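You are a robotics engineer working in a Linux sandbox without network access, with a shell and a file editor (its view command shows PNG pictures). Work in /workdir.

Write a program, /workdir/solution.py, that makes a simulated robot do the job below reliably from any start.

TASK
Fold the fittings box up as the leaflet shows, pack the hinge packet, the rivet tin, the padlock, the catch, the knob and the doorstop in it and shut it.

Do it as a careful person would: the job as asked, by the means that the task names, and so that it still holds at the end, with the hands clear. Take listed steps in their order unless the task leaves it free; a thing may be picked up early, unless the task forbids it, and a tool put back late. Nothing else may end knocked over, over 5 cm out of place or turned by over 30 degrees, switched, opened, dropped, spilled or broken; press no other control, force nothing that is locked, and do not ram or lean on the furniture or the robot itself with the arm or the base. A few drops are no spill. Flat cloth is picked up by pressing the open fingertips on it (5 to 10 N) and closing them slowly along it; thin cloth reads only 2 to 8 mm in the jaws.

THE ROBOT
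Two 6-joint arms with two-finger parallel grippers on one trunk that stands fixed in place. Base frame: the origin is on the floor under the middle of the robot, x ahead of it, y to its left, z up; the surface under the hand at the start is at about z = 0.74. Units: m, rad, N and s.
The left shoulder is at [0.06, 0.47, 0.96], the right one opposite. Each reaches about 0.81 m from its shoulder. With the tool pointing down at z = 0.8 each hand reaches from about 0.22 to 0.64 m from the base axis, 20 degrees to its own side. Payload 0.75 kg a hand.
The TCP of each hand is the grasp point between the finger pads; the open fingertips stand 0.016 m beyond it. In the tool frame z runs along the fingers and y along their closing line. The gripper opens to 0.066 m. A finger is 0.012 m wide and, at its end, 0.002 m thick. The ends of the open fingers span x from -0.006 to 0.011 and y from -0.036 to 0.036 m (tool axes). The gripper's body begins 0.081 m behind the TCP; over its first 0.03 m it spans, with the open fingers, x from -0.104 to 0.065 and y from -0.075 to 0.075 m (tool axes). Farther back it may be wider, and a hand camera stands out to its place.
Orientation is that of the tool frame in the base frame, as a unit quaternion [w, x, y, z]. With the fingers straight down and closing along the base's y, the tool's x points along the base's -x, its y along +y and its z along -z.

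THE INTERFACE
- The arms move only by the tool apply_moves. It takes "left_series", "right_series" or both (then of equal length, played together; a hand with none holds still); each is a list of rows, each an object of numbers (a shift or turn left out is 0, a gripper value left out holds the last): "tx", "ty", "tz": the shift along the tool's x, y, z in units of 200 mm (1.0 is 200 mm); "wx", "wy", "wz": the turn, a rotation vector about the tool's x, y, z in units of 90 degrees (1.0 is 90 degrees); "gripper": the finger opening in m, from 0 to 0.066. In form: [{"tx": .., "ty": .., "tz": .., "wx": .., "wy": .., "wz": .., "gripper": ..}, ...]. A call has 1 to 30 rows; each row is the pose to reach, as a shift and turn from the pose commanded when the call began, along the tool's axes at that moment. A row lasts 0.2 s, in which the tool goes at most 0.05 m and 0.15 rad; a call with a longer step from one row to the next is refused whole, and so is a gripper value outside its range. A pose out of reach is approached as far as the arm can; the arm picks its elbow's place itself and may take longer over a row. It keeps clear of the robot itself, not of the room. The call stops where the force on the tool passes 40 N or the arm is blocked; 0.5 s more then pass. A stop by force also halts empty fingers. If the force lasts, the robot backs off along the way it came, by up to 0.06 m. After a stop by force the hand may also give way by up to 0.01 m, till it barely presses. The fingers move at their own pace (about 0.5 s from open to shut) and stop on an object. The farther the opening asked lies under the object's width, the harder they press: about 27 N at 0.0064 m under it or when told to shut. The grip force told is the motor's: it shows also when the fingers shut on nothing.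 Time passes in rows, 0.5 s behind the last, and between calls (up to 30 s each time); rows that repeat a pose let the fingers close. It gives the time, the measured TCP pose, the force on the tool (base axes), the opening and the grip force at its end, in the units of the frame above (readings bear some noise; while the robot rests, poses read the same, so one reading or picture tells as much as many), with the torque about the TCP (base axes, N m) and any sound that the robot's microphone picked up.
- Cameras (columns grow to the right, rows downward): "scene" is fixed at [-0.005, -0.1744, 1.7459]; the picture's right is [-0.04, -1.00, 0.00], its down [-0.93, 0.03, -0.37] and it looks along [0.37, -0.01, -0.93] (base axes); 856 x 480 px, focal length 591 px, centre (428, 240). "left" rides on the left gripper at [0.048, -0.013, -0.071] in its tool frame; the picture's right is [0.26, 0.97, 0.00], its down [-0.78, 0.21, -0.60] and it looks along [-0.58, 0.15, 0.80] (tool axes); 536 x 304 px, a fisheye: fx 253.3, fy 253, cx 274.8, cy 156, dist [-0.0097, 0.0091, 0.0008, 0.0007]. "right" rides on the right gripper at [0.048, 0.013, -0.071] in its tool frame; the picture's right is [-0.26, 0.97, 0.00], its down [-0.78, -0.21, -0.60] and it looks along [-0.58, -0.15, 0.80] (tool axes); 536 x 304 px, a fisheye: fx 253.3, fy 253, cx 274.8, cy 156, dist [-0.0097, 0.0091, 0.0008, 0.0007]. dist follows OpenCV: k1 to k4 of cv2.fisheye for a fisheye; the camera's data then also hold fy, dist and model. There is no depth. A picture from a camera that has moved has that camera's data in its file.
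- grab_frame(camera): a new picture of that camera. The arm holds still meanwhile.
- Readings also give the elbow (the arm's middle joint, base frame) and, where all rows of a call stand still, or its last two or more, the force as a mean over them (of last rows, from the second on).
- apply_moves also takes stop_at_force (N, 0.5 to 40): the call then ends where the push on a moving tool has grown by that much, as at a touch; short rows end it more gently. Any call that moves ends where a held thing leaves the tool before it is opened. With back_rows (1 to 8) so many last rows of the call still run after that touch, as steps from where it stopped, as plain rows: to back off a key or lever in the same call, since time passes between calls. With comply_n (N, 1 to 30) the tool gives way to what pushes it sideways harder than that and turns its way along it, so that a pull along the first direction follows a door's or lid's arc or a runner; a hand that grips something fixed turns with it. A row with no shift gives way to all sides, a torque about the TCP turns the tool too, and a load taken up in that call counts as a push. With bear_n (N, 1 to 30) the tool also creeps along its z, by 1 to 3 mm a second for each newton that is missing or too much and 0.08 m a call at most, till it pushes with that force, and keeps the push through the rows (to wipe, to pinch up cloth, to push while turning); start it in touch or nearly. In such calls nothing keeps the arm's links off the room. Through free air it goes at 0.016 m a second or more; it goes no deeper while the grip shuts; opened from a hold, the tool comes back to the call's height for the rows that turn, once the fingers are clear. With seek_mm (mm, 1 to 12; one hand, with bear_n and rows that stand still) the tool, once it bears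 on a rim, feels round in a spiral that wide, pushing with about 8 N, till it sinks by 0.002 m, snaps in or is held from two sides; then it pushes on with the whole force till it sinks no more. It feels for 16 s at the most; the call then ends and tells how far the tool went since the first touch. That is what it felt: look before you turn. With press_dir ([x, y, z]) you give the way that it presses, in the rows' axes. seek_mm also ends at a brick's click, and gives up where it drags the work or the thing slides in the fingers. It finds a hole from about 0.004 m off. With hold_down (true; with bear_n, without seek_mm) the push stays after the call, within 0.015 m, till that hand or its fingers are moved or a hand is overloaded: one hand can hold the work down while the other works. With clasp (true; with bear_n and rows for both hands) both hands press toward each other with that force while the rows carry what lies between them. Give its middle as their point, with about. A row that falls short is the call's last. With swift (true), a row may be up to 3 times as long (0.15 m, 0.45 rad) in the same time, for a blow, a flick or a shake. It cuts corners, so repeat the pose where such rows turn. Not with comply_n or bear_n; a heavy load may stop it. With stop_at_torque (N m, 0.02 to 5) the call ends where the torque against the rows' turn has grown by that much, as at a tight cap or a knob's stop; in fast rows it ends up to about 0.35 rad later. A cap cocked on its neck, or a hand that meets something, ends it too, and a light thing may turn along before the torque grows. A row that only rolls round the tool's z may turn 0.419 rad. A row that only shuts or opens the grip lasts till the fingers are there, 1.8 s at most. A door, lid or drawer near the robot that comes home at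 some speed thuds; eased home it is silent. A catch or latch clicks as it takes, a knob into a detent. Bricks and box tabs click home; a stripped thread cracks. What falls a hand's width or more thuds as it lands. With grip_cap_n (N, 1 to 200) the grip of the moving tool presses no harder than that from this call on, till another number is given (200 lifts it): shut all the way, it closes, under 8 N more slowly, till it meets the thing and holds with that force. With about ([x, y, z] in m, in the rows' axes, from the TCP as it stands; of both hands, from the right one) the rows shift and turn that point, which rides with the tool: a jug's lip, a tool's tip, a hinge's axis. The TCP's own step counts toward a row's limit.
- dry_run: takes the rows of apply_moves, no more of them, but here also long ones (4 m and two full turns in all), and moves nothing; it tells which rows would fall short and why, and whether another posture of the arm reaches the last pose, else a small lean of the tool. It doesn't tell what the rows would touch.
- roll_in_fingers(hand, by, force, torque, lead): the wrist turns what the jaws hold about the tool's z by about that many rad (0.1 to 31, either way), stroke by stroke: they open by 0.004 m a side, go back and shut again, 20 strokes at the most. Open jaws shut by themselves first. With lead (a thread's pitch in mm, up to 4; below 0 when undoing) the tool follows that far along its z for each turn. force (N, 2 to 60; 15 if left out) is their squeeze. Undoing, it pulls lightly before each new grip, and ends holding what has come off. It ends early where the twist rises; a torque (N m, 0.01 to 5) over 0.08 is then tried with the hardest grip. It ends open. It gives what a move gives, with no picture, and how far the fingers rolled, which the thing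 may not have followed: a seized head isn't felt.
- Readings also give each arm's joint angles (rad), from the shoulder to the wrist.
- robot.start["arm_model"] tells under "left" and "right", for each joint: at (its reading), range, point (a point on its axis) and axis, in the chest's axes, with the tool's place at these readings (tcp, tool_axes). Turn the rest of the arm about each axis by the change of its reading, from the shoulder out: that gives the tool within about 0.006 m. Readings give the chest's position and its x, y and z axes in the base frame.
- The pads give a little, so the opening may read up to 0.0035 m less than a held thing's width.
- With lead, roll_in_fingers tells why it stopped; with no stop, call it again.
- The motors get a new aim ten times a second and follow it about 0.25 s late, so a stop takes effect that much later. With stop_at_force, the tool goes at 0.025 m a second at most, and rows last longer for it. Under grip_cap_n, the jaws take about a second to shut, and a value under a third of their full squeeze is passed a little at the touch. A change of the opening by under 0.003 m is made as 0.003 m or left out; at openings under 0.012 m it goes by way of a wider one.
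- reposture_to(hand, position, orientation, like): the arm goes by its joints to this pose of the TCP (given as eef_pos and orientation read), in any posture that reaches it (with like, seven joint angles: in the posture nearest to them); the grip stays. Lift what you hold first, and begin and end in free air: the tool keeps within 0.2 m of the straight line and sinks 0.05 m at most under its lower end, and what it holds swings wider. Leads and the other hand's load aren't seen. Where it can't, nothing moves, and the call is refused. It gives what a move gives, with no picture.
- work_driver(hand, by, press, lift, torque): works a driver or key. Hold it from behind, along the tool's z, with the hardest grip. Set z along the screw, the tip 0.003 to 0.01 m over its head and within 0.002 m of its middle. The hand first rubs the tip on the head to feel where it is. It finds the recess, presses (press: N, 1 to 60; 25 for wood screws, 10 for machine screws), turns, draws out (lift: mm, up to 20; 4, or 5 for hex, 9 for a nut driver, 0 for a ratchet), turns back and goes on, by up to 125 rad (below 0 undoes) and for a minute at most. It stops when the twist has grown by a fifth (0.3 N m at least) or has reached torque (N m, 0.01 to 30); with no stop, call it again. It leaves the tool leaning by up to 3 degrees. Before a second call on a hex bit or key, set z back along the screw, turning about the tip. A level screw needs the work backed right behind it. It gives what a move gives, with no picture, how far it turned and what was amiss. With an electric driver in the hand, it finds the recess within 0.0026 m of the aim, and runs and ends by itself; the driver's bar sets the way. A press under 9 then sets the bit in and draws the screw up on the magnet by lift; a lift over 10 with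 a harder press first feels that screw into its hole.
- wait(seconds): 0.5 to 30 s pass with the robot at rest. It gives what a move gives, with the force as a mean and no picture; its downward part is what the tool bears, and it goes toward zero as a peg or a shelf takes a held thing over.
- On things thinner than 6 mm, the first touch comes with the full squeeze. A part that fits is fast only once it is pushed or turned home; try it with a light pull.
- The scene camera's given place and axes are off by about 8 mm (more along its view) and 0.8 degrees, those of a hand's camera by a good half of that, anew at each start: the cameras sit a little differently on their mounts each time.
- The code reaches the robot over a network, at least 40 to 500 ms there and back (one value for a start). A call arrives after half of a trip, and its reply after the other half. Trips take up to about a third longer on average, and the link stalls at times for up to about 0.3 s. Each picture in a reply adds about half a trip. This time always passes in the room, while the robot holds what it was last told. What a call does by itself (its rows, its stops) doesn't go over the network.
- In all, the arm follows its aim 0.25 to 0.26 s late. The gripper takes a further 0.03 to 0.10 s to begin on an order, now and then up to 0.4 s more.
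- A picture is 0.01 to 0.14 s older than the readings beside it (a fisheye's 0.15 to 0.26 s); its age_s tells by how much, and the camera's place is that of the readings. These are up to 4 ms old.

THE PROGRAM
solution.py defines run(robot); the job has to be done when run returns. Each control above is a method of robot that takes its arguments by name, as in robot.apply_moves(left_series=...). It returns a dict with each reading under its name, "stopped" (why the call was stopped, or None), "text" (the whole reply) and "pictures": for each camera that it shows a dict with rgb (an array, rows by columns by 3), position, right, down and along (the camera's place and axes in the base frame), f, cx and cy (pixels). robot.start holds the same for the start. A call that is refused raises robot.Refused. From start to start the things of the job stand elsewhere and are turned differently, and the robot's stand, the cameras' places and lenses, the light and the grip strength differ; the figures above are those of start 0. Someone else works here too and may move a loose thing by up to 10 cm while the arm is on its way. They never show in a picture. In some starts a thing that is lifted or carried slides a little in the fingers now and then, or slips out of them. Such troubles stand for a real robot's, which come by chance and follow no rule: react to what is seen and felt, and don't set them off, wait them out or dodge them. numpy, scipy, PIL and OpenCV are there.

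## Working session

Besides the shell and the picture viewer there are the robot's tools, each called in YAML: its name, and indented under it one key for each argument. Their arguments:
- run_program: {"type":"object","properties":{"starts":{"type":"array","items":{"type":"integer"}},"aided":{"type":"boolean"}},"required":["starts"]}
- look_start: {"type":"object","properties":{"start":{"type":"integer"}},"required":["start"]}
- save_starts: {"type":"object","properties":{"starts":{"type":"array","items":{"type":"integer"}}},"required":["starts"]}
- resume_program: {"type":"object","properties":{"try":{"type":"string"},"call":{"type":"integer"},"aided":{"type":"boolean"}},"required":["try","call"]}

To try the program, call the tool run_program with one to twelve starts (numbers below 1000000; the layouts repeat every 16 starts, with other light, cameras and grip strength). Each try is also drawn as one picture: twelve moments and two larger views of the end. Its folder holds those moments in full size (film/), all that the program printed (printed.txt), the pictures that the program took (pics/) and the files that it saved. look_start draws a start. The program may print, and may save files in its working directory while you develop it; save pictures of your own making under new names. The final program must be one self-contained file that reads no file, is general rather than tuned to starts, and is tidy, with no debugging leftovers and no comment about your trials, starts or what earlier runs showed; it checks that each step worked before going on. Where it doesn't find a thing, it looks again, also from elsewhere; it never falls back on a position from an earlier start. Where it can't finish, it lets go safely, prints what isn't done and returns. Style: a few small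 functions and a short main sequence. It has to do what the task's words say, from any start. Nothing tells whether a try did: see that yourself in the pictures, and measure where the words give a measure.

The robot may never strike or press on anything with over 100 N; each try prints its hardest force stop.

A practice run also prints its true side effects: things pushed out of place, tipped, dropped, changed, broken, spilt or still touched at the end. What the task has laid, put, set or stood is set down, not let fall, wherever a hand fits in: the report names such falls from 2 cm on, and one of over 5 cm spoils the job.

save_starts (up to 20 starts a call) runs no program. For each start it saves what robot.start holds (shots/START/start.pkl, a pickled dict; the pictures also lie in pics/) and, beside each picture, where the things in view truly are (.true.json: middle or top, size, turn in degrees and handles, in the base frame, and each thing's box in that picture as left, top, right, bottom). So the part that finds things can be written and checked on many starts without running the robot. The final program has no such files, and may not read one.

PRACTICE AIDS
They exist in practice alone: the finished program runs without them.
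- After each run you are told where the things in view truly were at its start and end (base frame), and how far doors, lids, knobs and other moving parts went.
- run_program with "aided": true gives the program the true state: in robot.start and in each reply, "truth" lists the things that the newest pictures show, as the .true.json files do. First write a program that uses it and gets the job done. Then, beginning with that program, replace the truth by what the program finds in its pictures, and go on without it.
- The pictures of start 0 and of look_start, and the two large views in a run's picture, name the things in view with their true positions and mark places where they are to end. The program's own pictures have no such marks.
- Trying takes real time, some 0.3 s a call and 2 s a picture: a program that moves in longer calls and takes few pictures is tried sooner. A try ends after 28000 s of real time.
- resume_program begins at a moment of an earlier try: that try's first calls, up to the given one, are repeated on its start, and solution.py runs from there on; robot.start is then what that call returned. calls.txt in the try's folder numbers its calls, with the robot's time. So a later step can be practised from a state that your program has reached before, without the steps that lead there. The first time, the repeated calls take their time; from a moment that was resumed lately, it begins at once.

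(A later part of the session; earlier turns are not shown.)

```bash
cd /workdir; ls; ls dev; wc -l dev/*.py; cat dev/kin.py; cat dev/ctl.py
```

```text
dev
pics
runs
shots
solution.py
start0
tmp
__pycache__
an10.py
an10b.py
an10c.py
cal.pkl
ctl.py
fric.py
job.py
kin.py
mos.py
p.sh
reach.py
rect.py
stiff.py
tops.py
vis.py
zoom.py
   21 dev/an10.py
   32 dev/an10b.py
   40 dev/an10c.py
  174 dev/ctl.py
   26 dev/fric.py
  160 dev/job.py
   44 dev/kin.py
   24 dev/mos.py
   26 dev/reach.py
   16 dev/rect.py
   16 dev/stiff.py
   16 dev/tops.py
  129 dev/vis.py
   15 dev/zoom.py
  739 total
import numpy as np, json, time
from scipy.spatial.transform import Rotation as Rot
import cv2
np.set_printoptions(suppress=True,linewidth=200)
def q2R(q): return Rot.from_quat([q[1],q[2],q[3],q[0]]).as_matrix()
def R2q(R):
    q=Rot.from_matrix(R).as_quat(); return [float(q[3]),float(q[0]),float(q[1]),float(q[2])]
def rv(v): return cv2.Rodrigues(np.asarray(v,float))[0]
def logR(R): return Rot.from_matrix(R).as_rotvec()
DOWN=np.diag([-1.,1,-1])
def Rx(a): return rv([np.radians(a),0,0])
def Ry(a): return rv([0,np.radians(a),0])
def Rz(a): return rv([0,0,np.radians(a)])
J=[0,1,3,4,5,6]
def tool(az,tilt,roll=0):
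    """fingers lean by tilt toward azimuth az; roll about the fingers"""
    return Rz(az)@Ry(-tilt)@DOWN@Rz(roll)
UPPER,FORE,HAND,BEND=0.30594,0.3,0.1997,0.1974
LIM=np.array([[-3.054,3.054],[-1.815,1.221],[0.035,3.106],[-3.054,3.054],[-1.832,2.199],[-3.054,3.054]])
def rot(i,a):
    c,s=np.cos(a),np.sin(a); R=np.eye(3); j,k=(i+1)%3,(i+2)%3; R[j,j]=R[k,k]=c; R[k,j]=s; R[j,k]=-s; return R
CT=np.array([[0,0,1.],[0,1,0],[-1,0,0]])
class Kin:
    def __init__(s,name):
        s.M=np.diag([1,-1. if name=='left' else 1,1]); s.S=s.M@np.array([0.06,-0.47,0.96])
    def fk(s,q,full=False):
        Z=rot(2,q[0]); e=Z@rot(1,q[1]+BEND)[:,2]*UPPER; F=Z@rot(1,q[1]+q[2]-np.pi/2); w=e+F[:,0]*FORE
        F4=F@rot(0,q[3]); R=F4@rot(1,q[4])@rot(0,q[5])@CT; p=w+R[:,2]*HAND; M=s.M
        if not full: return s.S+M@p,M@R@M
        ax=np.array([[0,0,1],Z[:,1],Z[:,1],F[:,0],F4[:,1],R[:,2]]); pt=np.array([0*e,0*e,e,w,w,w])
        Jm=np.vstack([M@np.cross(ax,p-pt).T,np.linalg.det(M)*M@ax.T])
        return s.S+M@p,M@R@M,Jm,s.S+pt@M
    def ik(s,p,R,near=None):
        R=s.M@R@s.M; w=s.M@(p-s.S)-R[:,2]*HAND; d=np.linalg.norm(w); err=max(0,d-(UPPER+FORE-0.002)); d-=err
        q1=np.arctan2(w[1],w[0]); a=np.arctan2(np.hypot(w[0],w[1]),w[2])-np.arccos((UPPER**2+d*d-FORE**2)/(2*UPPER*d))
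        q2=a-BEND; q3=np.pi-np.arccos((UPPER**2+FORE**2-d*d)/(2*UPPER*FORE))+BEND
        L=(rot(2,q1)@rot(1,q2+q3-np.pi/2)).T@R@CT.T
        q=np.array([q1,q2,q3,np.arctan2(L[1,0],-L[2,0]),np.arccos(np.clip(L[0,0],-1,1)),np.arctan2(L[0,1],L[0,2])])
        if near is not None:
            alt=q*[1,1,1,1,-1,1]+[0,0,0,np.pi,0,np.pi]; best=[]
            for c in(q,alt):
                c=near+(c-near+np.pi)%(2*np.pi)-np.pi; best.append((np.abs(c-near).sum(),c))
            q=min(best,key=lambda t:t[0])[1]
        return q,err+max(0,(LIM[:,0]-q).max(),(q-LIM[:,1]).max())
from kin import *
import pickle,re
TIP=np.array([0.0035,0,0.0175])
FRIC=np.array([3,14,8,4,4,4])*1e-3
STIFF=np.array([73,230,250,15,37,12.])
def A(*v): return np.array(v,float)
BODY=np.array([(0,41,-15,14),(0,-41,-15,14),(0,45,-50,26),(0,-45,-50,26),(0,-55,-95,26),(0,-20,-95,28),(0,20,-95,28),(0,55,-95,26),(-78,0,-100,34),(-45,0,-105,28),(50,0,-80,24),(0,0,-135,38),(0,0,-170,35)])/1000
def balls(a,q):
    p,R,_,P=a.kin.fk(q,True); c=BODY[:,:3].copy(); c[:4,1]-=np.sign(c[:4,1])*(0.033-a.width/2)
    return np.vstack([np.c_[c@R.T+p,BODY[:,3]],[np.r_[P[3]+(P[2]-P[3])*t,0.04] for t in(0,0.2,0.4,0.6)]])
def gap(a,b): return (np.linalg.norm(a[:,None,:3]-b[None,:,:3],axis=2)-a[:,None,3]-b[None,:,3]).min()
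class Arm:
    def __init__(s,name,start):
        s.name=name; s.kin=Kin(name); s.off=np.zeros(6)
        s.read(start); s.cmd=(s.p.copy(),s.R.copy()); s.qd=s.q.copy(); s.qc=s.q.copy(); s.dir=np.zeros(6); s.bias=np.zeros(6); s.grip=s.width
        s.aim=(s.tip,s.R); s.push=np.zeros(3); s.load=np.zeros(6)
    def read(s,r):
        s.qr=np.array(r[s.name+'_joint angles'])[J]; s.pr=np.array(r[s.name+'_eef_pos']); s.Rr=q2R(r[s.name+'_orientation'])
        s.q=s.qr+s.off; s.p,s.R=s.kin.fk(s.q); s.p=s.p+s.pr-s.kin.fk(s.qr)[0]
        s.width=r[s.name+'_grip_width']; s.tip=s.p+s.R@TIP; s.F=np.array(r[s.name+'_wrist_force'])
    def sync(s):
        s.cmd=(s.pr.copy(),s.Rr.copy()); s.qd=s.q.copy(); s.aim=(s.tip,s.R); s.push=np.zeros(3); s.load=np.zeros(6)
    def sag(s,q):
        p,R,Jm,P=s.kin.fk(q,True)
        return -Jm[2]*A(0,0.034,0.021,0,0,0)
    def step(s,tip,R,F=None):
        q,e=s.kin.ik(tip-R@TIP,R,s.qd)
        if e>1e-3: print('IK FAIL',s.name,np.round(tip,3),round(e,4),np.round(q,2))
        return s.stepq(q,F)
    def stepq(s,q,F=None):
        if F is not None: s.push=F
        p,R,Jm,_=s.kin.fk(q,True); load=Jm.T@np.r_[s.push,np.cross(R@TIP,s.push)]/STIFF
        s.dir=np.clip(s.dir+(q-s.qd+load-s.load)/0.003,-1,1); s.qd=q; s.load=load
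        s.qc=q-s.off-s.sag(q)+FRIC*s.dir+s.bias+load
        return s.kin.fk(s.qc)
class Bot:
    def __init__(s,robot):
        s.r=robot; s.last=robot.start; s.log=[]; s.truth={}; s.n=-1
        s.arm={h:Arm(h,robot.start) for h in('left','right')}; s.L=s.arm['left']; s.R=s.arm['right']; s.take(robot.start,'start')
    def loadcal(s):
        CAL=pickle.load(open('/workdir/dev/cal.pkl','rb')); key=np.round(s.r.start['left_eef_pos'],4).tolist()
        import glob,os
        n=int(os.getcwd().split('start')[-1]) if 'start' in os.getcwd() else None
        for run in glob.glob('/workdir/runs/010_*'):
            if np.allclose(pickle.load(open(run+'/log.pkl','rb'))[1][0]['left']['p'],key,atol=3e-4): n=int(run.split('start')[-1])
        print('calibration of start',n)
        for h,a in s.arm.items():
            c=CAL[n,h]; a.off=c['off']; a.pc=c['pc']; a.Rc=c['Rc']; a.read(s.last); a.qd=a.q.copy(); a.aim=(a.tip,a.R)
    def ckpt(s,name,**extra):
        pickle.dump((s.arm,s.n,s.truth,extra),open(f'ck_{name}.pkl','wb')); print(f'CKPT {name} call {s.n}')
    def restore(s,run,name):
        import glob
        s.arm,s.n,tr,extra=pickle.load(open(glob.glob(f'/workdir/runs/{run}*')[0]+f'/ck_{name}.pkl','rb')); s.L=s.arm['left']; s.R=s.arm['right']
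        s.truth={**tr,**s.truth}; return extra
    def take(s,r,tag):
        s.n+=1
        if 'time_s' in r:
            s.last=r
            for a in s.arm.values(): a.read(r)
        for t in r.get('truth',[]): s.truth[t['name'].replace('fittings box ','')]=t
        s.log.append(dict(tag=tag,t=s.last['time_s'],truth=dict(s.truth),**{h:dict(q=a.q,qd=a.qd,qc=a.qc,dir=a.dir,p=a.p,R=a.R,F=a.F,M=s.last[h+'_moment'],w=a.width) for h,a in s.arm.items()}))
        for l in r['text'].split('\n'):
            if not l.startswith(('left_','right_','chest','time_s','left joints','right joints','taken')): print('   !!',l[:300])
        return r
    def rep(s,h,tip,R,like=None):
        a=s.arm[h]; tip=np.array(tip,float); R0=R; q,e=a.kin.ik(tip-R@TIP,R); p,R=a.kin.fk(q-a.off)
        if like is None: like=q-a.off
        kw={} if like is None else dict(like=[float(x) for x in np.insert(like,2,0)])
        s.take(s.r.reposture_to(hand=h,position=list(map(float,p)),orientation=R2q(R),**kw),'rep')
        a.cmd=(p,R); a.qd=a.q.copy(); a.aim=(tip,R0); a.bias=np.zeros(6); a.dir=np.zeros(6)
    def move(s,paths,step=0.025,turn=0.11,hold=0,**kw):
        """paths: {hand:[(tip,R[,grip]),...]} of equal length"""
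        n=max(len(p) for p in paths.values()); seq={h:[] for h in paths}
        for k in range(n):
            m=1; seg={}
            for h,path in paths.items():
                a=s.arm[h]; w=path[min(k,len(path)-1)]; p0,R0=a.aim
                seg[h]=(p0,R0,np.array(w[0],float)-p0,logR(R0.T@w[1]),a.push,np.array(w[3],float) if len(w)>3 else np.zeros(3))
                m=max(m,int(np.ceil(np.linalg.norm(seg[h][2])/step)),int(np.ceil(np.linalg.norm(seg[h][3])/turn)),int(np.ceil(np.linalg.norm(seg[h][5]-a.push)/6)))
                a.aim=(np.array(w[0],float),w[1])
                if len(w)>2: a.grip=w[2]
            for h,(p0,R0,d,w,F0,F1) in seg.items():
                for i in range(1,m+1): seq[h].append(s.arm[h].step(p0+d*i/m,R0@rv(w*i/m),F0+(F1-F0)*i/m)+(s.arm[h].grip,))
        for h in seq: seq[h]+=seq[h][-1:]*hold
        return s.play(seq,**kw)
    def movej(s,goals,hold=0):
        Q={}; n=1
        for h,w in goals.items():
            a=s.arm[h]; q,e=a.kin.ik(np.array(w[0])-w[1]@TIP,w[1]); assert e<1e-2,(h,q,e)
            Q[h]=(a.qd,q-a.qd); a.aim=(np.array(w[0],float),w[1])
            if len(w)>2: a.grip=w[2]
            P=[a.kin.fk(a.qd+(q-a.qd)*t) for t in np.linspace(0,1,13)]
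            n=max([n]+[int(np.ceil(12*max(np.linalg.norm(x[0]-y[0])/0.03,np.linalg.norm(logR(x[1].T@y[1]))/0.11))) for x,y in zip(P,P[1:])]+[int(np.abs(q-a.qd).max()/0.2)])
        return s.play({h:[s.arm[h].stepq(q0+d*min(1,i/n))+(s.arm[h].grip,) for i in range(1,n+1+hold)] for h,(q0,d) in Q.items()})
    def play(s,seq,tag='move',carry=False,**kw):
        n=len(next(iter(seq.values())))
        Q={h:[a.kin.ik(p,R)[0]+a.off-a.load for p,R,_ in seq[h]] if h in seq else [a.q]*n for h,a in s.arm.items()}
        g=min(gap(balls(s.L,x),balls(s.R,y)) for x,y in zip(Q['left'],Q['right']))
        if g<-0.003: print('   near',round(g*1000),'call',s.n+1)
        k=0
        while k<n:
            args={}
            for h,poses in seq.items():
                p0,R0=s.arm[h].cmd; rows=[]
                for p,R,g in poses[k:k+30]:
                    v=np.r_[R0.T@(p-p0)/0.2,logR(R0.T@R)/(np.pi/2),np.clip(g,0,0.066)]
                    rows.append(dict(zip(('tx','ty','tz','wx','wy','wz','gripper'),map(float,v))))
                args[h+'_series']=rows; s.arm[h].cmd=(p,R)
            r=s.take(s.r.apply_moves(**args,**kw),tag)
            if 'left the tool' in (r['stopped'] or '') and not carry:
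                for h,a in s.arm.items():
                    seq.setdefault(h,[a.cmd+(a.grip,)]*n); a.cmd=(a.pr.copy(),a.Rr.copy())
                k+=max(0,int(re.search(r'row (\d+)',r['text']).group(1))-1); continue
            k+=30
            if 'now the measured one' in r['text']:
                for h in s.arm: s.arm[h].sync()
                if 'stop_at_force' in kw or 'left the tool' in r['text']: return r
            if r['stopped'] or 'out of reach' in r['text']: s.save(); raise RuntimeError('stopped')
        return r
    def settle(s,hands,tol=0.001,n=3):
        for i in range(n):
            seq={}
            for h in hands:
                a=s.arm[h]; e=a.qd-a.q
                if np.linalg.norm(a.tip-a.aim[0])<tol: continue
                d=np.where(abs(e)>0.0015,np.sign(e),a.dir)
                a.bias=a.bias+np.where(abs(e)>0.0015,e*np.where(d*a.dir>0.5,1,0.5),0); a.dir=d
                seq[h]=[a.step(*a.aim)+(a.grip,)]
            if not seq: break
            s.play(seq,tag='settle')
    def touch(s,h,d=A(0,0,-1),far=0.02,dz=0.002):
        a=s.arm[h]; 
        for i in range(int(far/dz)):
            s.move({h:[(a.aim[0]+d*dz,a.aim[1])]},step=dz/2+1e-6)
            lag=(a.aim[0]-a.tip)@d
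            if i==0: lag0=lag; F0=-a.F@d
            if lag-lag0>0.0015 and -a.F@d-F0>5: return
    def pic(s,c):
        r=s.take(s.r.grab_frame(camera=c),'pic'); s.log[-1]['cam']=c; return r['pictures'][c]
    def wait(s,t=0.5): return s.take(s.r.wait(seconds=t),'wait')
    def save(s): pickle.dump((s.r.start['arm_model'],s.log),open('log.pkl','wb'))
    def look(s):
        b=s.truth['fittings box']; c=np.array(b['centre']); c[2]=0.74
        s.frame=c,Rz(b['yaw']-180)
    def boxframe(s): return s.frame
    def show(s,tag,names=(),hands=('left','right')):
        c,B=s.boxframe(); b=s.truth['fittings box']
        o=f"{tag:10s} t={s.last['time_s']:.0f} box {b['centre'][0]*1000:.0f},{b['centre'][1]*1000:.0f},{b['centre'][2]*1000-741:.0f} {b['yaw']:.0f}/{b['tilt']} |"
        for h in hands:
            a=s.arm[h]; o+=f" {h[0]} {np.round(1000*B.T@(a.tip-c)).astype(int)} e{np.round(1000*B.T@(a.tip-a.aim[0])).astype(int)}"
        print(o,' '.join(f"{''.join(w[0] for w in n.split())}={s.truth[n]['now']:.0f}" for n in names if n in s.truth))
    def P(s,u,v,z):
        c,B=s.boxframe(); return c+B@A(u,v,z)/1000
    def O(s,az,tilt,roll=0): return s.boxframe()[1]@tool(az,tilt,roll)
    def fing(s,pt,R,w,side=None):
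        """pose that puts one finger's tip (the lower one if side is None) at pt"""
        if side is None: side=-np.sign(R[2,1])
        return (pt-R[:,1]*side*(w/2+0.0005),R,w)
    def fpos(s,h,side=None):
        a=s.arm[h]; c,B=s.boxframe()
        if side is None: side=-np.sign(a.R[2,1])
        return np.round(1000*B.T@(a.tip+a.R[:,1]*side*(a.width/2+0.0005)-c),1)
    def shift(s,h,u,v,z,**kw):
        a=s.arm[h]; return s.move({h:[(a.aim[0]+s.boxframe()[1]@A(u,v,z)/1000,a.aim[1])]},**kw)
PARK={'left':(A(0.33,0.42,0.98),tool(-20,5)),'right':(A(0.33,-0.42,0.98),tool(20,5))}
def corner(R,w,side):
    """lowest corner of a finger's tip, from the middle of the tips"""
    return R@A(-0.0045*np.sign(R[2,0]),side*w/2,0)
def at(pt,R,w,side,F=(0,0,0)): return (pt-corner(R,w,side),R,w,np.array(F,float))
def cpos(b,h,side):
    a=b.arm[h]; c,B=b.boxframe(); return np.round(1000*B.T@(a.tip+corner(a.R,a.width,side)-c),1)
def tr(b,*names):
    t=b.truth['fittings box']
    return ' '.join(f"{''.join(w[0] for w in n.split())}={b.truth[n]['now']:.0f}" for n in names if n in b.truth)+f" box {t['centre'][0]*1000:.0f},{t['centre'][1]*1000:.0f},{t['yaw']:.0f}/{t['tilt']}"
```

```bash
cd /workdir; cat dev/job.py; cat solution.py
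```

```text
from ctl import *
from vis import *
Z=A(0,0,1); OPEN=0.066
OTHER={'left':'right','right':'left'}
def see(b,*cams):
    for c in cams: b.pic(c)
    t=b.truth['fittings box']; c=np.array(t['centre']); c[2]=0.74; b.frame=c,Rz(t['yaw']-180)
    b.ang={n:b.truth[k]['now'] for n,k in TRUE.items() if k in b.truth}
def st(b,tag,*names):
    t=b.truth['fittings box']; c,B=b.frame
    print(f"{tag!s:9s} t{b.last['time_s']:.0f} box {t['centre'][0]*1000:.0f},{t['centre'][1]*1000:.0f},{t['centre'][2]*1000-741:.0f},{t['yaw']:.0f}/{t['tilt']}",' '.join(f"{n}={b.truth[TRUE[n]]['now']:.0f}" for n in names if TRUE[n] in b.truth),
          *[f"{h[0]}{np.round(1000*B.T@(a.tip-c)).astype(int)} e{np.round(1000*B.T@(a.tip-a.aim[0])).astype(int)} F{np.round(B.T@a.F).astype(int)}" for h,a in b.arm.items()])
def G(b,p,R,w=OPEN,side=0,F=(0,0,0)):
    """goal in the box frame (mm)"""
    B=b.frame[1]; R=B@R
    return (b.P(*p)-R@A(-0.0045*np.clip(R[2,0]*8,-1,1),side*w/2,0),R,w,B@np.array(F,float))
def raised(g,z): return (g[0]+Z*z,g[1],g[2])
def rise(b,*hands,z=0.84):
    b.move({h:[(A(*b.arm[h].aim[0][:2],max(z,b.arm[h].aim[0][2])),b.arm[h].aim[1])] for h in hands})
def over(b,z=0.84,**goals):
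    for h,g in goals.items():
        a=b.arm[h]; o=balls(b.arm[OTHER[h]],b.arm[OTHER[h]].q); end=(A(*g[0][:2],max(g[0][2],z)),g[1],g[2]); start=(A(*a.aim[0][:2],max(a.aim[0][2],z)),a.aim[1]); best=[]
        for out in(0,0.05,0.1,0.15,0.2):
            d=A(0,out*(1 if h=='left' else -1),0); way=[start]+([(start[0]+d,start[1]),(end[0]+d,end[1])] if out else [])+[end]
            Q=[a.kin.ik(w[0]-w[1]@TIP,w[1])[0] for w in way]
            c=min(gap(balls(a,p+(q-p)*t),o) for p,q in zip(Q,Q[1:]) for t in np.linspace(0,1,9))
            best.append((min(c,0.02)-out/100,way))
        way=max(best,key=lambda t:t[0])[1]; a.bias=np.zeros(6)
        if a.aim[0][2]<z-0.005: b.move({h:way[:1]})
        for w in way[1:]: b.movej({h:w})
def park(b,*hands): over(b,**{h:PARK[h]+(OPEN,) for h in hands})
def hold(b,h,p,R,N=17,w=OPEN,z=3,fv=0):
    g=G(b,(*p,z),R,w); over(b,**{h:g}); b.move({h:[raised(g,0.006)]}); b.settle([h],tol=0.003,n=2)
    g=G(b,(*p,z),R,w,F=(0,fv,-N)); b.move({h:[g[:3],g]},step=0.003); return g
def drag(b,h,p,R,x,y,yaw=180,N=10,g=None):
    g=g or hold(b,h,p,R,N); see(b,h); a=b.arm[h]; c,B=b.frame; T=Rz(yaw-180)@B.T; tip=A(x,y,0.74)+T@(a.tip-c); tip[2]=a.aim[0][2]; R=T@a.R; d=tip-a.tip
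    f=0.37*(N+4)*d/np.linalg.norm(d); b.frame=A(x,y,0.74),Rz(yaw-180)
    b.move({h:[(a.aim[0],a.aim[1],g[2],g[3]+f),(tip,R,g[2],g[3]+f)]},step=0.012,turn=0.05)
    for i in range(3):
        e=(tip-a.tip)*A(1,1,0)
        if np.linalg.norm(e)<0.003: break
        b.move({h:[(a.aim[0]+e,R,g[2],g[3]+f)]})
    st(b,'dragged'); b.move({h:[(tip,R,g[2],g[3]),(tip,R),(tip+Z*0.02,R)]})
def spring(L,th,r): return 1.08*L*np.radians(max(min(th,21),0.45*th))/r
def ramp(x,a,b): return float(np.clip((x-a)/(b-a),0,1))
class Hinge:
    def __init__(s,name,p,e,r,L,az,lean=30):
        s.name=name; s.p=A(*p,1.5); s.e=A(*e,0); s.r=r; s.L=L; s.R0=tool(az,lean); s.side=np.sign(s.R0[:,1]@s.e)
    def R(s,phi): return rv(np.cross(Z,s.e)*np.radians(phi))@s.R0
    def axes(s,th):
        c,n=np.cos(np.radians(th)),np.sin(np.radians(th)); return s.e*c+Z*n,Z*c-s.e*n
    def at(s,b,th,dr=0,f=0,t=0,d=0,n=1.5):
        phi=7+18*ramp(th,50,100); rad,nor=s.axes(th); p=s.p+rad*(s.r+dr)-nor*n-d*s.axes(max(th,94-phi))[0]; p[2]=max(p[2],0)
        return G(b,p,s.R(phi),OPEN-0.036*ramp(th,95,135),s.side,nor*t-rad*f)
def pry(b,H,h,g,f=10,top=40):
    o=OTHER[h]; B=b.frame[1]
    def counter(f): return g[:3]+(g[3]+B@H.e*0.5*f,)
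    th=b.ang[H.name]; a=H.at(b,0,dr=5); over(b,**{h:a}); b.move({h:[raised(a,0.003)]}); b.settle([h]); see(b,h)
    b.move({h:[H.at(b,0,dr=4,t=-3,n=3)]},step=0.002)
    b.move({h:[H.at(b,0,f=f,t=-2)],o:[counter(f)]},step=0.002); st(b,'in',H.name)
    T=(top/2,top); b.move({h:[H.at(b,th,f=f,t=spring(H.L,th,H.r)+f/5,n=1) for th in T],o:[counter(f*np.cos(np.radians(th))) for th in T]},step=0.03,hold=5); st(b,'pried',H.name)
    b.move({h:[H.at(b,top),H.at(b,top,dr=15)],o:[g]}); see(b,h); st(b,'set',H.name)
def bend(b,H,h,end,dwell=6,d=14,show=()):
    th=b.ang[H.name]; b.move({h:[H.at(b,max(th,30),dr=15),H.at(b,th,dr=6,d=d)]},step=0.015); b.settle([h],tol=0.002)
    T=np.linspace(th,end,int((end-th)/10)+2)
    b.move({h:[H.at(b,t,f=150/H.r*ramp(t,80,40),t=spring(H.L,t,H.r-d),d=d) for t in T]},step=0.015); st(b,'bent',H.name,*show); b.settle([h],tol=0.002); b.wait(dwell); st(b,'bent',H.name,*show)
    b.arm[h].bias=np.zeros(6); b.move({h:[H.at(b,t,d=d) for t in np.linspace(end,0.6*end-15,8)]}); rise(b,h,z=0.79+H.r/1000); see(b,h); st(b,'rest',H.name,*show)
def crease(b,H,h,g,end,f=10,**kw):
    for i in range(4):
        if b.ang[H.name]<9: pry(b,H,h,g,f)
    bend(b,H,h,end,**kw)
def roll_over(b):
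    H=Hinge('front',(0,74.1),(0,1),105.9,195,0,10); names=('front','top','inner','near_fear','far_fear')
    def at(f,rho,r=38,shut=False,back=0):
        top=min(rho,90); p,n=on(b,'inner',0,131.9+r,-1.5-back,front=f,top=top,inner=rho-top); phi=20*ramp(rho,160,110); p[2]=max(p[2],20)
        w=(77+33/np.tan(np.radians(f))-p[1])/np.cos(np.radians(phi))/1000 if shut else OPEN
        return G(b,p,H.R(phi),min(w,OPEN),-H.side,n*2)
    f,rho=b.ang['front'],b.ang['top']+b.ang['inner']
    g=at(f,rho,40,back=20); b.movej({'left':raised(g,0.05)}); b.move({'left':[g]})
    b.move({'left':[at(f+(70-f)*t,rho+(85-rho)*t,40) for t in np.linspace(0,1,5)]},step=0.015); st(b,85,*names)
    b.move({'left':[at(72,100),at(75,112)]},step=0.01); st(b,112,*names)
    b.move({'left':[at(75,112,shut=True),at(82,112,shut=True),at(90,112,shut=True)]},step=0.005); st(b,112,*names)
    b.move({'left':[at(90,t,shut=True) for t in(120,135,150)]},step=0.01); b.pic('right'); st(b,150,*names)
    b.move({'left':[G(b,(0,76,10),H.R(0),0.034,H.side)]},step=0.005); st(b,'low',*names)
    b.move({'left':[G(b,(0,76,10),H.R(0),w,H.side) for w in(0.030,0.026,0.022,0.018,0.014,0.010)]+[G(b,(0,71,10),H.R(0),0)]},hold=5); st(b,'shut',*names); print(b.L.width)
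    b.move({'left':[G(b,(0,71,10),H.R(0),0.016)]},hold=2); b.move({'left':[G(b,(0,71,26),H.R(0),0.016)]},step=0.006)
    b.move({'left':[G(b,(0,71,26),H.R(0),0)]},hold=5); st(b,'shut',*names); print(b.L.width)
    b.move({'left':[G(b,(0,71,26),H.R(0),0)]},hold=3,grip_cap_n=8)
    b.move({'left':[G(b,(0,71,16),H.R(0),0,F=(0,0,-8))]},hold=2,step=0.002); st(b,'slid',*names)
    b.move({'left':[G(b,(0,71,16),H.R(0),0)]},hold=4,grip_cap_n=200); st(b,'held',*names)
def carry(b,x,y,yaw=180):
    a=b.L; c,B=b.frame; T=Rz(yaw-180)@B.T; tip=A(x,y,0.74)+T@(a.aim[0]-c); R=T@a.aim[1]
    b.move({'left':[(a.aim[0]+Z*0.004,a.aim[1]),(tip+Z*0.004,R)]},step=0.012,turn=0.05); b.settle(['left']); b.move({'left':[(tip,R)]}); see(b,'left'); st(b,'carried',*ROLL[:3])
def let_go(b,h):
    b.move({h:[b.arm[h].aim+(0.03,)]},hold=2); rise(b,h)
def on(b,panel,u,v,z,**ang):
    R,t=frames({**b.ang,**ang}); k=NAMES.index(panel); return R[k]@A(u,v,z)+t[k]*1000+Z*1.5,R[k][:,2]
def ear_goal(b,name,e,w=0.012,f=0,up=0,gap=1.5):
    su=1 if name.startswith('far') else -1; sv=1 if 'fear' in name else -1; k=NAMES.index(name)
    p,n=on(b,name,su*(96.4+22+up),sv*(70.7+49),-gap,**{name:e}); E=frames({**b.ang,name:e})[0][k]
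    z=-su*E[:,0]
    if su>0: out=A(0.7,-0.7*sv,0); z=z+0.22*(out@E[:,1])*E[:,1]+0.18*max(out@n,0)*n; z/=np.linalg.norm(z)
    x=sv*E[:,1]; x=x-z*(x@z); x/=np.linalg.norm(x)
    return b.P(*(p+n*w*500)),b.frame[1]@np.c_[x,np.cross(z,x),z],w,b.frame[1]@n*f
def ear(b,name,h,end=138):
    at=lambda *a,**k:ear_goal(b,name,*a,**k)
    e=b.ang[name]; over(b,**{h:at(e,0.03,up=60,gap=15)}); b.move({h:[at(e,0.03,up=40,gap=15)]}); b.settle([h],tol=0.002); see(b,h)
    b.move({h:[at(e,0.03,gap=15),at(e,0.012,gap=5)]})
    b.move({h:[at(t,f=spring(60,t,48)) for t in np.linspace(e,end,19)]},step=0.015,turn=0.14)
    b.settle([h],tol=0.002); b.wait(6); st(b,'ear',name,name.split('_')[0])
    b.move({h:[at(t) for t in np.linspace(end,0.6*end,6)]+[at(0.6*end,0.024,gap=12)]},turn=0.14); rise(b,h); see(b,h); st(b,'rest',name,name.split('_')[0])
SIDES=[Hinge('far',(96.4,15),(1,0),51.4,141,-90,30),Hinge('near',(-96.4,15),(-1,0),51.4,141,-90,12)]
WINGS=[Hinge('far_wing',(92.3,-205),(1,0),43.2,126,90,30),Hinge('near_wing',(-92.3,-205),(-1,0),43.2,126,90,12)]
FRONT=Hinge('front',(0,74.1),(0,1),105.9,195,0,8)
FLAP=Hinge('flap',(0,-263.3),(0,-1),42.8,175,0,8)
BACK=Hinge('back',(0,-74.1),(0,-1),190.7,193,0,8)
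HR=tool(90,45); HL=tool(-90,45)
ROLL=('front','top','inner','near','far','near_fear','far_fear')
def prefold(b,low=20,tilt=-35):
    H=Hinge('front',(0,74.1),(0,1),105.9,195,0,10)
    def at(f,phi,w,r=48,n=2):
        p,_=on(b,'front',0,74.1+r,n,front=f); return G(b,p,H.R(phi),w,-H.side)
    f=b.ang['front']
    b.movej({'left':at(f,90-f,0.03,r=125,n=15)}); b.move({'left':[at(f,90-f,0.03,n=15),at(f,90-f,0.008,n=4)]}); st(b,'caged',*ROLL)
    for t in((0.2,0.4),(0.6,0.8),(0.9,1)):
        b.move({'left':[at(f+(low-f)*x,90-f+(tilt-90+f)*x,0.008) for x in t]}); b.pic('right'); st(b,'turn',*ROLL)
    b.settle(['left'],tol=0.002); b.wait(6); st(b,'dwell',*ROLL); b.arm['left'].bias=np.zeros(6)
    b.move({'left':[at(30,-10,0.008),at(40,0,0.008),at(40,0,0.03,n=10)]}); rise(b,'left',z=0.86); see(b,'left','right'); st(b,'rest',*ROLL)

LID=('back','lid','flap','near_wing','far_wing','near_bear','far_bear','near','far')
def lid_goal(b,back,lid=0,s=118,off=0,f=0,lean=45):
    R=tool(90,lean); c,n=on(b,'lid',0,-264.8,-1.5,back=back,lid=lid); p,_=on(b,'lid',0,-125-s,-1.5-off,back=back,lid=lid)
    if back<45: p=c+R[:,2]*(140-s)+R[:,0]*(5+off); p[2]=max(p[2],8); return b.P(*p),b.frame[1]@R,0.04,b.frame[1]@n*f
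    x=R[:,0]*np.clip((R[:,0]@n)*8,-1,1)*4.5
    return b.P(*(p-x)),b.frame[1]@R,0.04,b.frame[1]@n*f
def raise_lid(b,end=92):
    th=b.ang['back']+0.73*b.ang['lid']; g=lid_goal(b,th,s=160); over(b,right=g); b.move({'right':[g]}); b.settle(['right'],tol=0.002); see(b,'right')
    b.move({'right':[lid_goal(b,th)]},step=0.008); st(b,'under',*LID)
    for T in(np.linspace(th,40,4),(50,60,70),(80,end)):
        b.move({'right':[lid_goal(b,t,f=0.7) for t in T]},step=0.02); b.pic('left'); st(b,T[-1],*LID)
def lift_lid(b,top=55):
    H=Hinge('flap',(0,-263.3),(0,-1),42.8,175,0,8)
    def at(back,lid,flap,w,r=22):
        p,_=on(b,'flap',0,-263.3-r,0,back=back,lid=lid,flap=flap); return G(b,p,H.R(90-back-lid-flap),w)
    fl=b.ang['flap']; over(b,right=at(0,0,fl,0.035,60)); b.move({'right':[at(0,0,fl,0.035,55)]}); b.settle(['right'],tol=0.002); see(b,'right')
    b.move({'right':[at(0,0,fl,0.035)]}); b.move({'right':[at(0,0,fl,0)]},hold=3); st(b,'pinched',*LID[:3]); print(b.R.width)
    b.move({'right':[at(top*t,12*min(1,3*t),fl+(50-fl)*t,0) for t in np.linspace(0,1,7)]},step=0.02); st(b,'lifted',*LID[:3]); b.wait(4)
    b.move({'right':[at(25,5,60,0)]}); b.move({'right':[at(25,5,60,0.035)]},hold=2); b.move({'right':[at(25,5,60,0.035,70)]}); see(b,'right'); st(b,'rest',*LID)
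SPOTS={'hinge packet':(-52,-22),'knob':(-52,39),'padlock':(-2,-30),'doorstop':(-2,30),'rivet tin':(50,-35),'catch':(50,22)}
def pack(b,name,az,lean):
    t=b.truth[name]; c=np.array(t['centre']); h='left' if c[1]>0 else 'right'; a=b.arm[h]; W=t['size'][1]
    R=tool(az,lean); tip=A(c[0],c[1],0.746)+R[:,0]*0.0045*-1+R[:,2]*A(1,1,0)*0.006; w=min(OPEN,W+0.024)
    over(b,**{h:(tip+Z*0.04,R,w)}); b.move({h:[(tip+Z*0.03,R,w)]}); b.settle([h],tol=0.002); b.pic(h)
    b.move({h:[(tip,R,w)]}); b.move({h:[(tip,R,0)]},hold=4); print(name,'width',a.width,np.round(1000*(a.tip-tip)))
    b.move({h:[(tip+Z*0.05,R,0)]}); T=b.frame[1]@Rz((90 if h=='right' else -90)-az)
    goal=b.P(*SPOTS[name],3)+T@(tip-A(c[0],c[1],0.74)); R=T@R
    over(b,z=0.96 if h=='right' else 0.84,**{h:(goal,R,0)}); b.move({h:[(goal+Z*0.04,R,0)]}); b.settle([h],tol=0.002); b.pic(h)
    b.move({h:[(goal+Z*0.008,R,0),(goal-Z*0.001,R,0)]},step=0.008); b.move({h:[(goal-Z*0.001,R,a.width+0.009)]},hold=3); rise(b,h); see(b,h)
    t=b.truth[name]; print(name,np.round(1000*b.frame[1].T@(np.array(t['centre'])-b.frame[0])),t['yaw'],t['tilt']); st(b,'packed',*LID[:3])
    if h=='right': rise(b,h,z=0.96)
import sys; sys.path.insert(0,'/workdir/dev')
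from job import *
def run(robot):
    b=Bot(robot); b.__dict__.update(b.restore('045','bears')); g=b.g
    lift_lid(b)
    b.ckpt('lifted',frame=b.frame,ang=b.ang,g=g)
    raise_lid(b); b.wait(4); b.move({'right':[lid_goal(b,t) for t in(80,65,50)]+[lid_goal(b,46,off=40)]}); rise(b,'right',z=0.96); see(b,'left','right'); st(b,'rest',*LID)
    b.ckpt('up',frame=b.frame,ang=b.ang,g=g)
    b.move({'left':[g[:3]]}); park(b,'left')
    for n,az,lean in(('hinge packet',16,15),('rivet tin',30,20),('padlock',63,28)): pack(b,n,az,lean)
    over(b,z=0.96,right=PARK['right'])
    for n,az,lean in(('catch',-53,10),('knob',-20,10),('doorstop',-20,10)): pack(b,n,az,lean)
    b.ckpt('packed',frame=b.frame,ang=b.ang,g=g)
    b.save()
```

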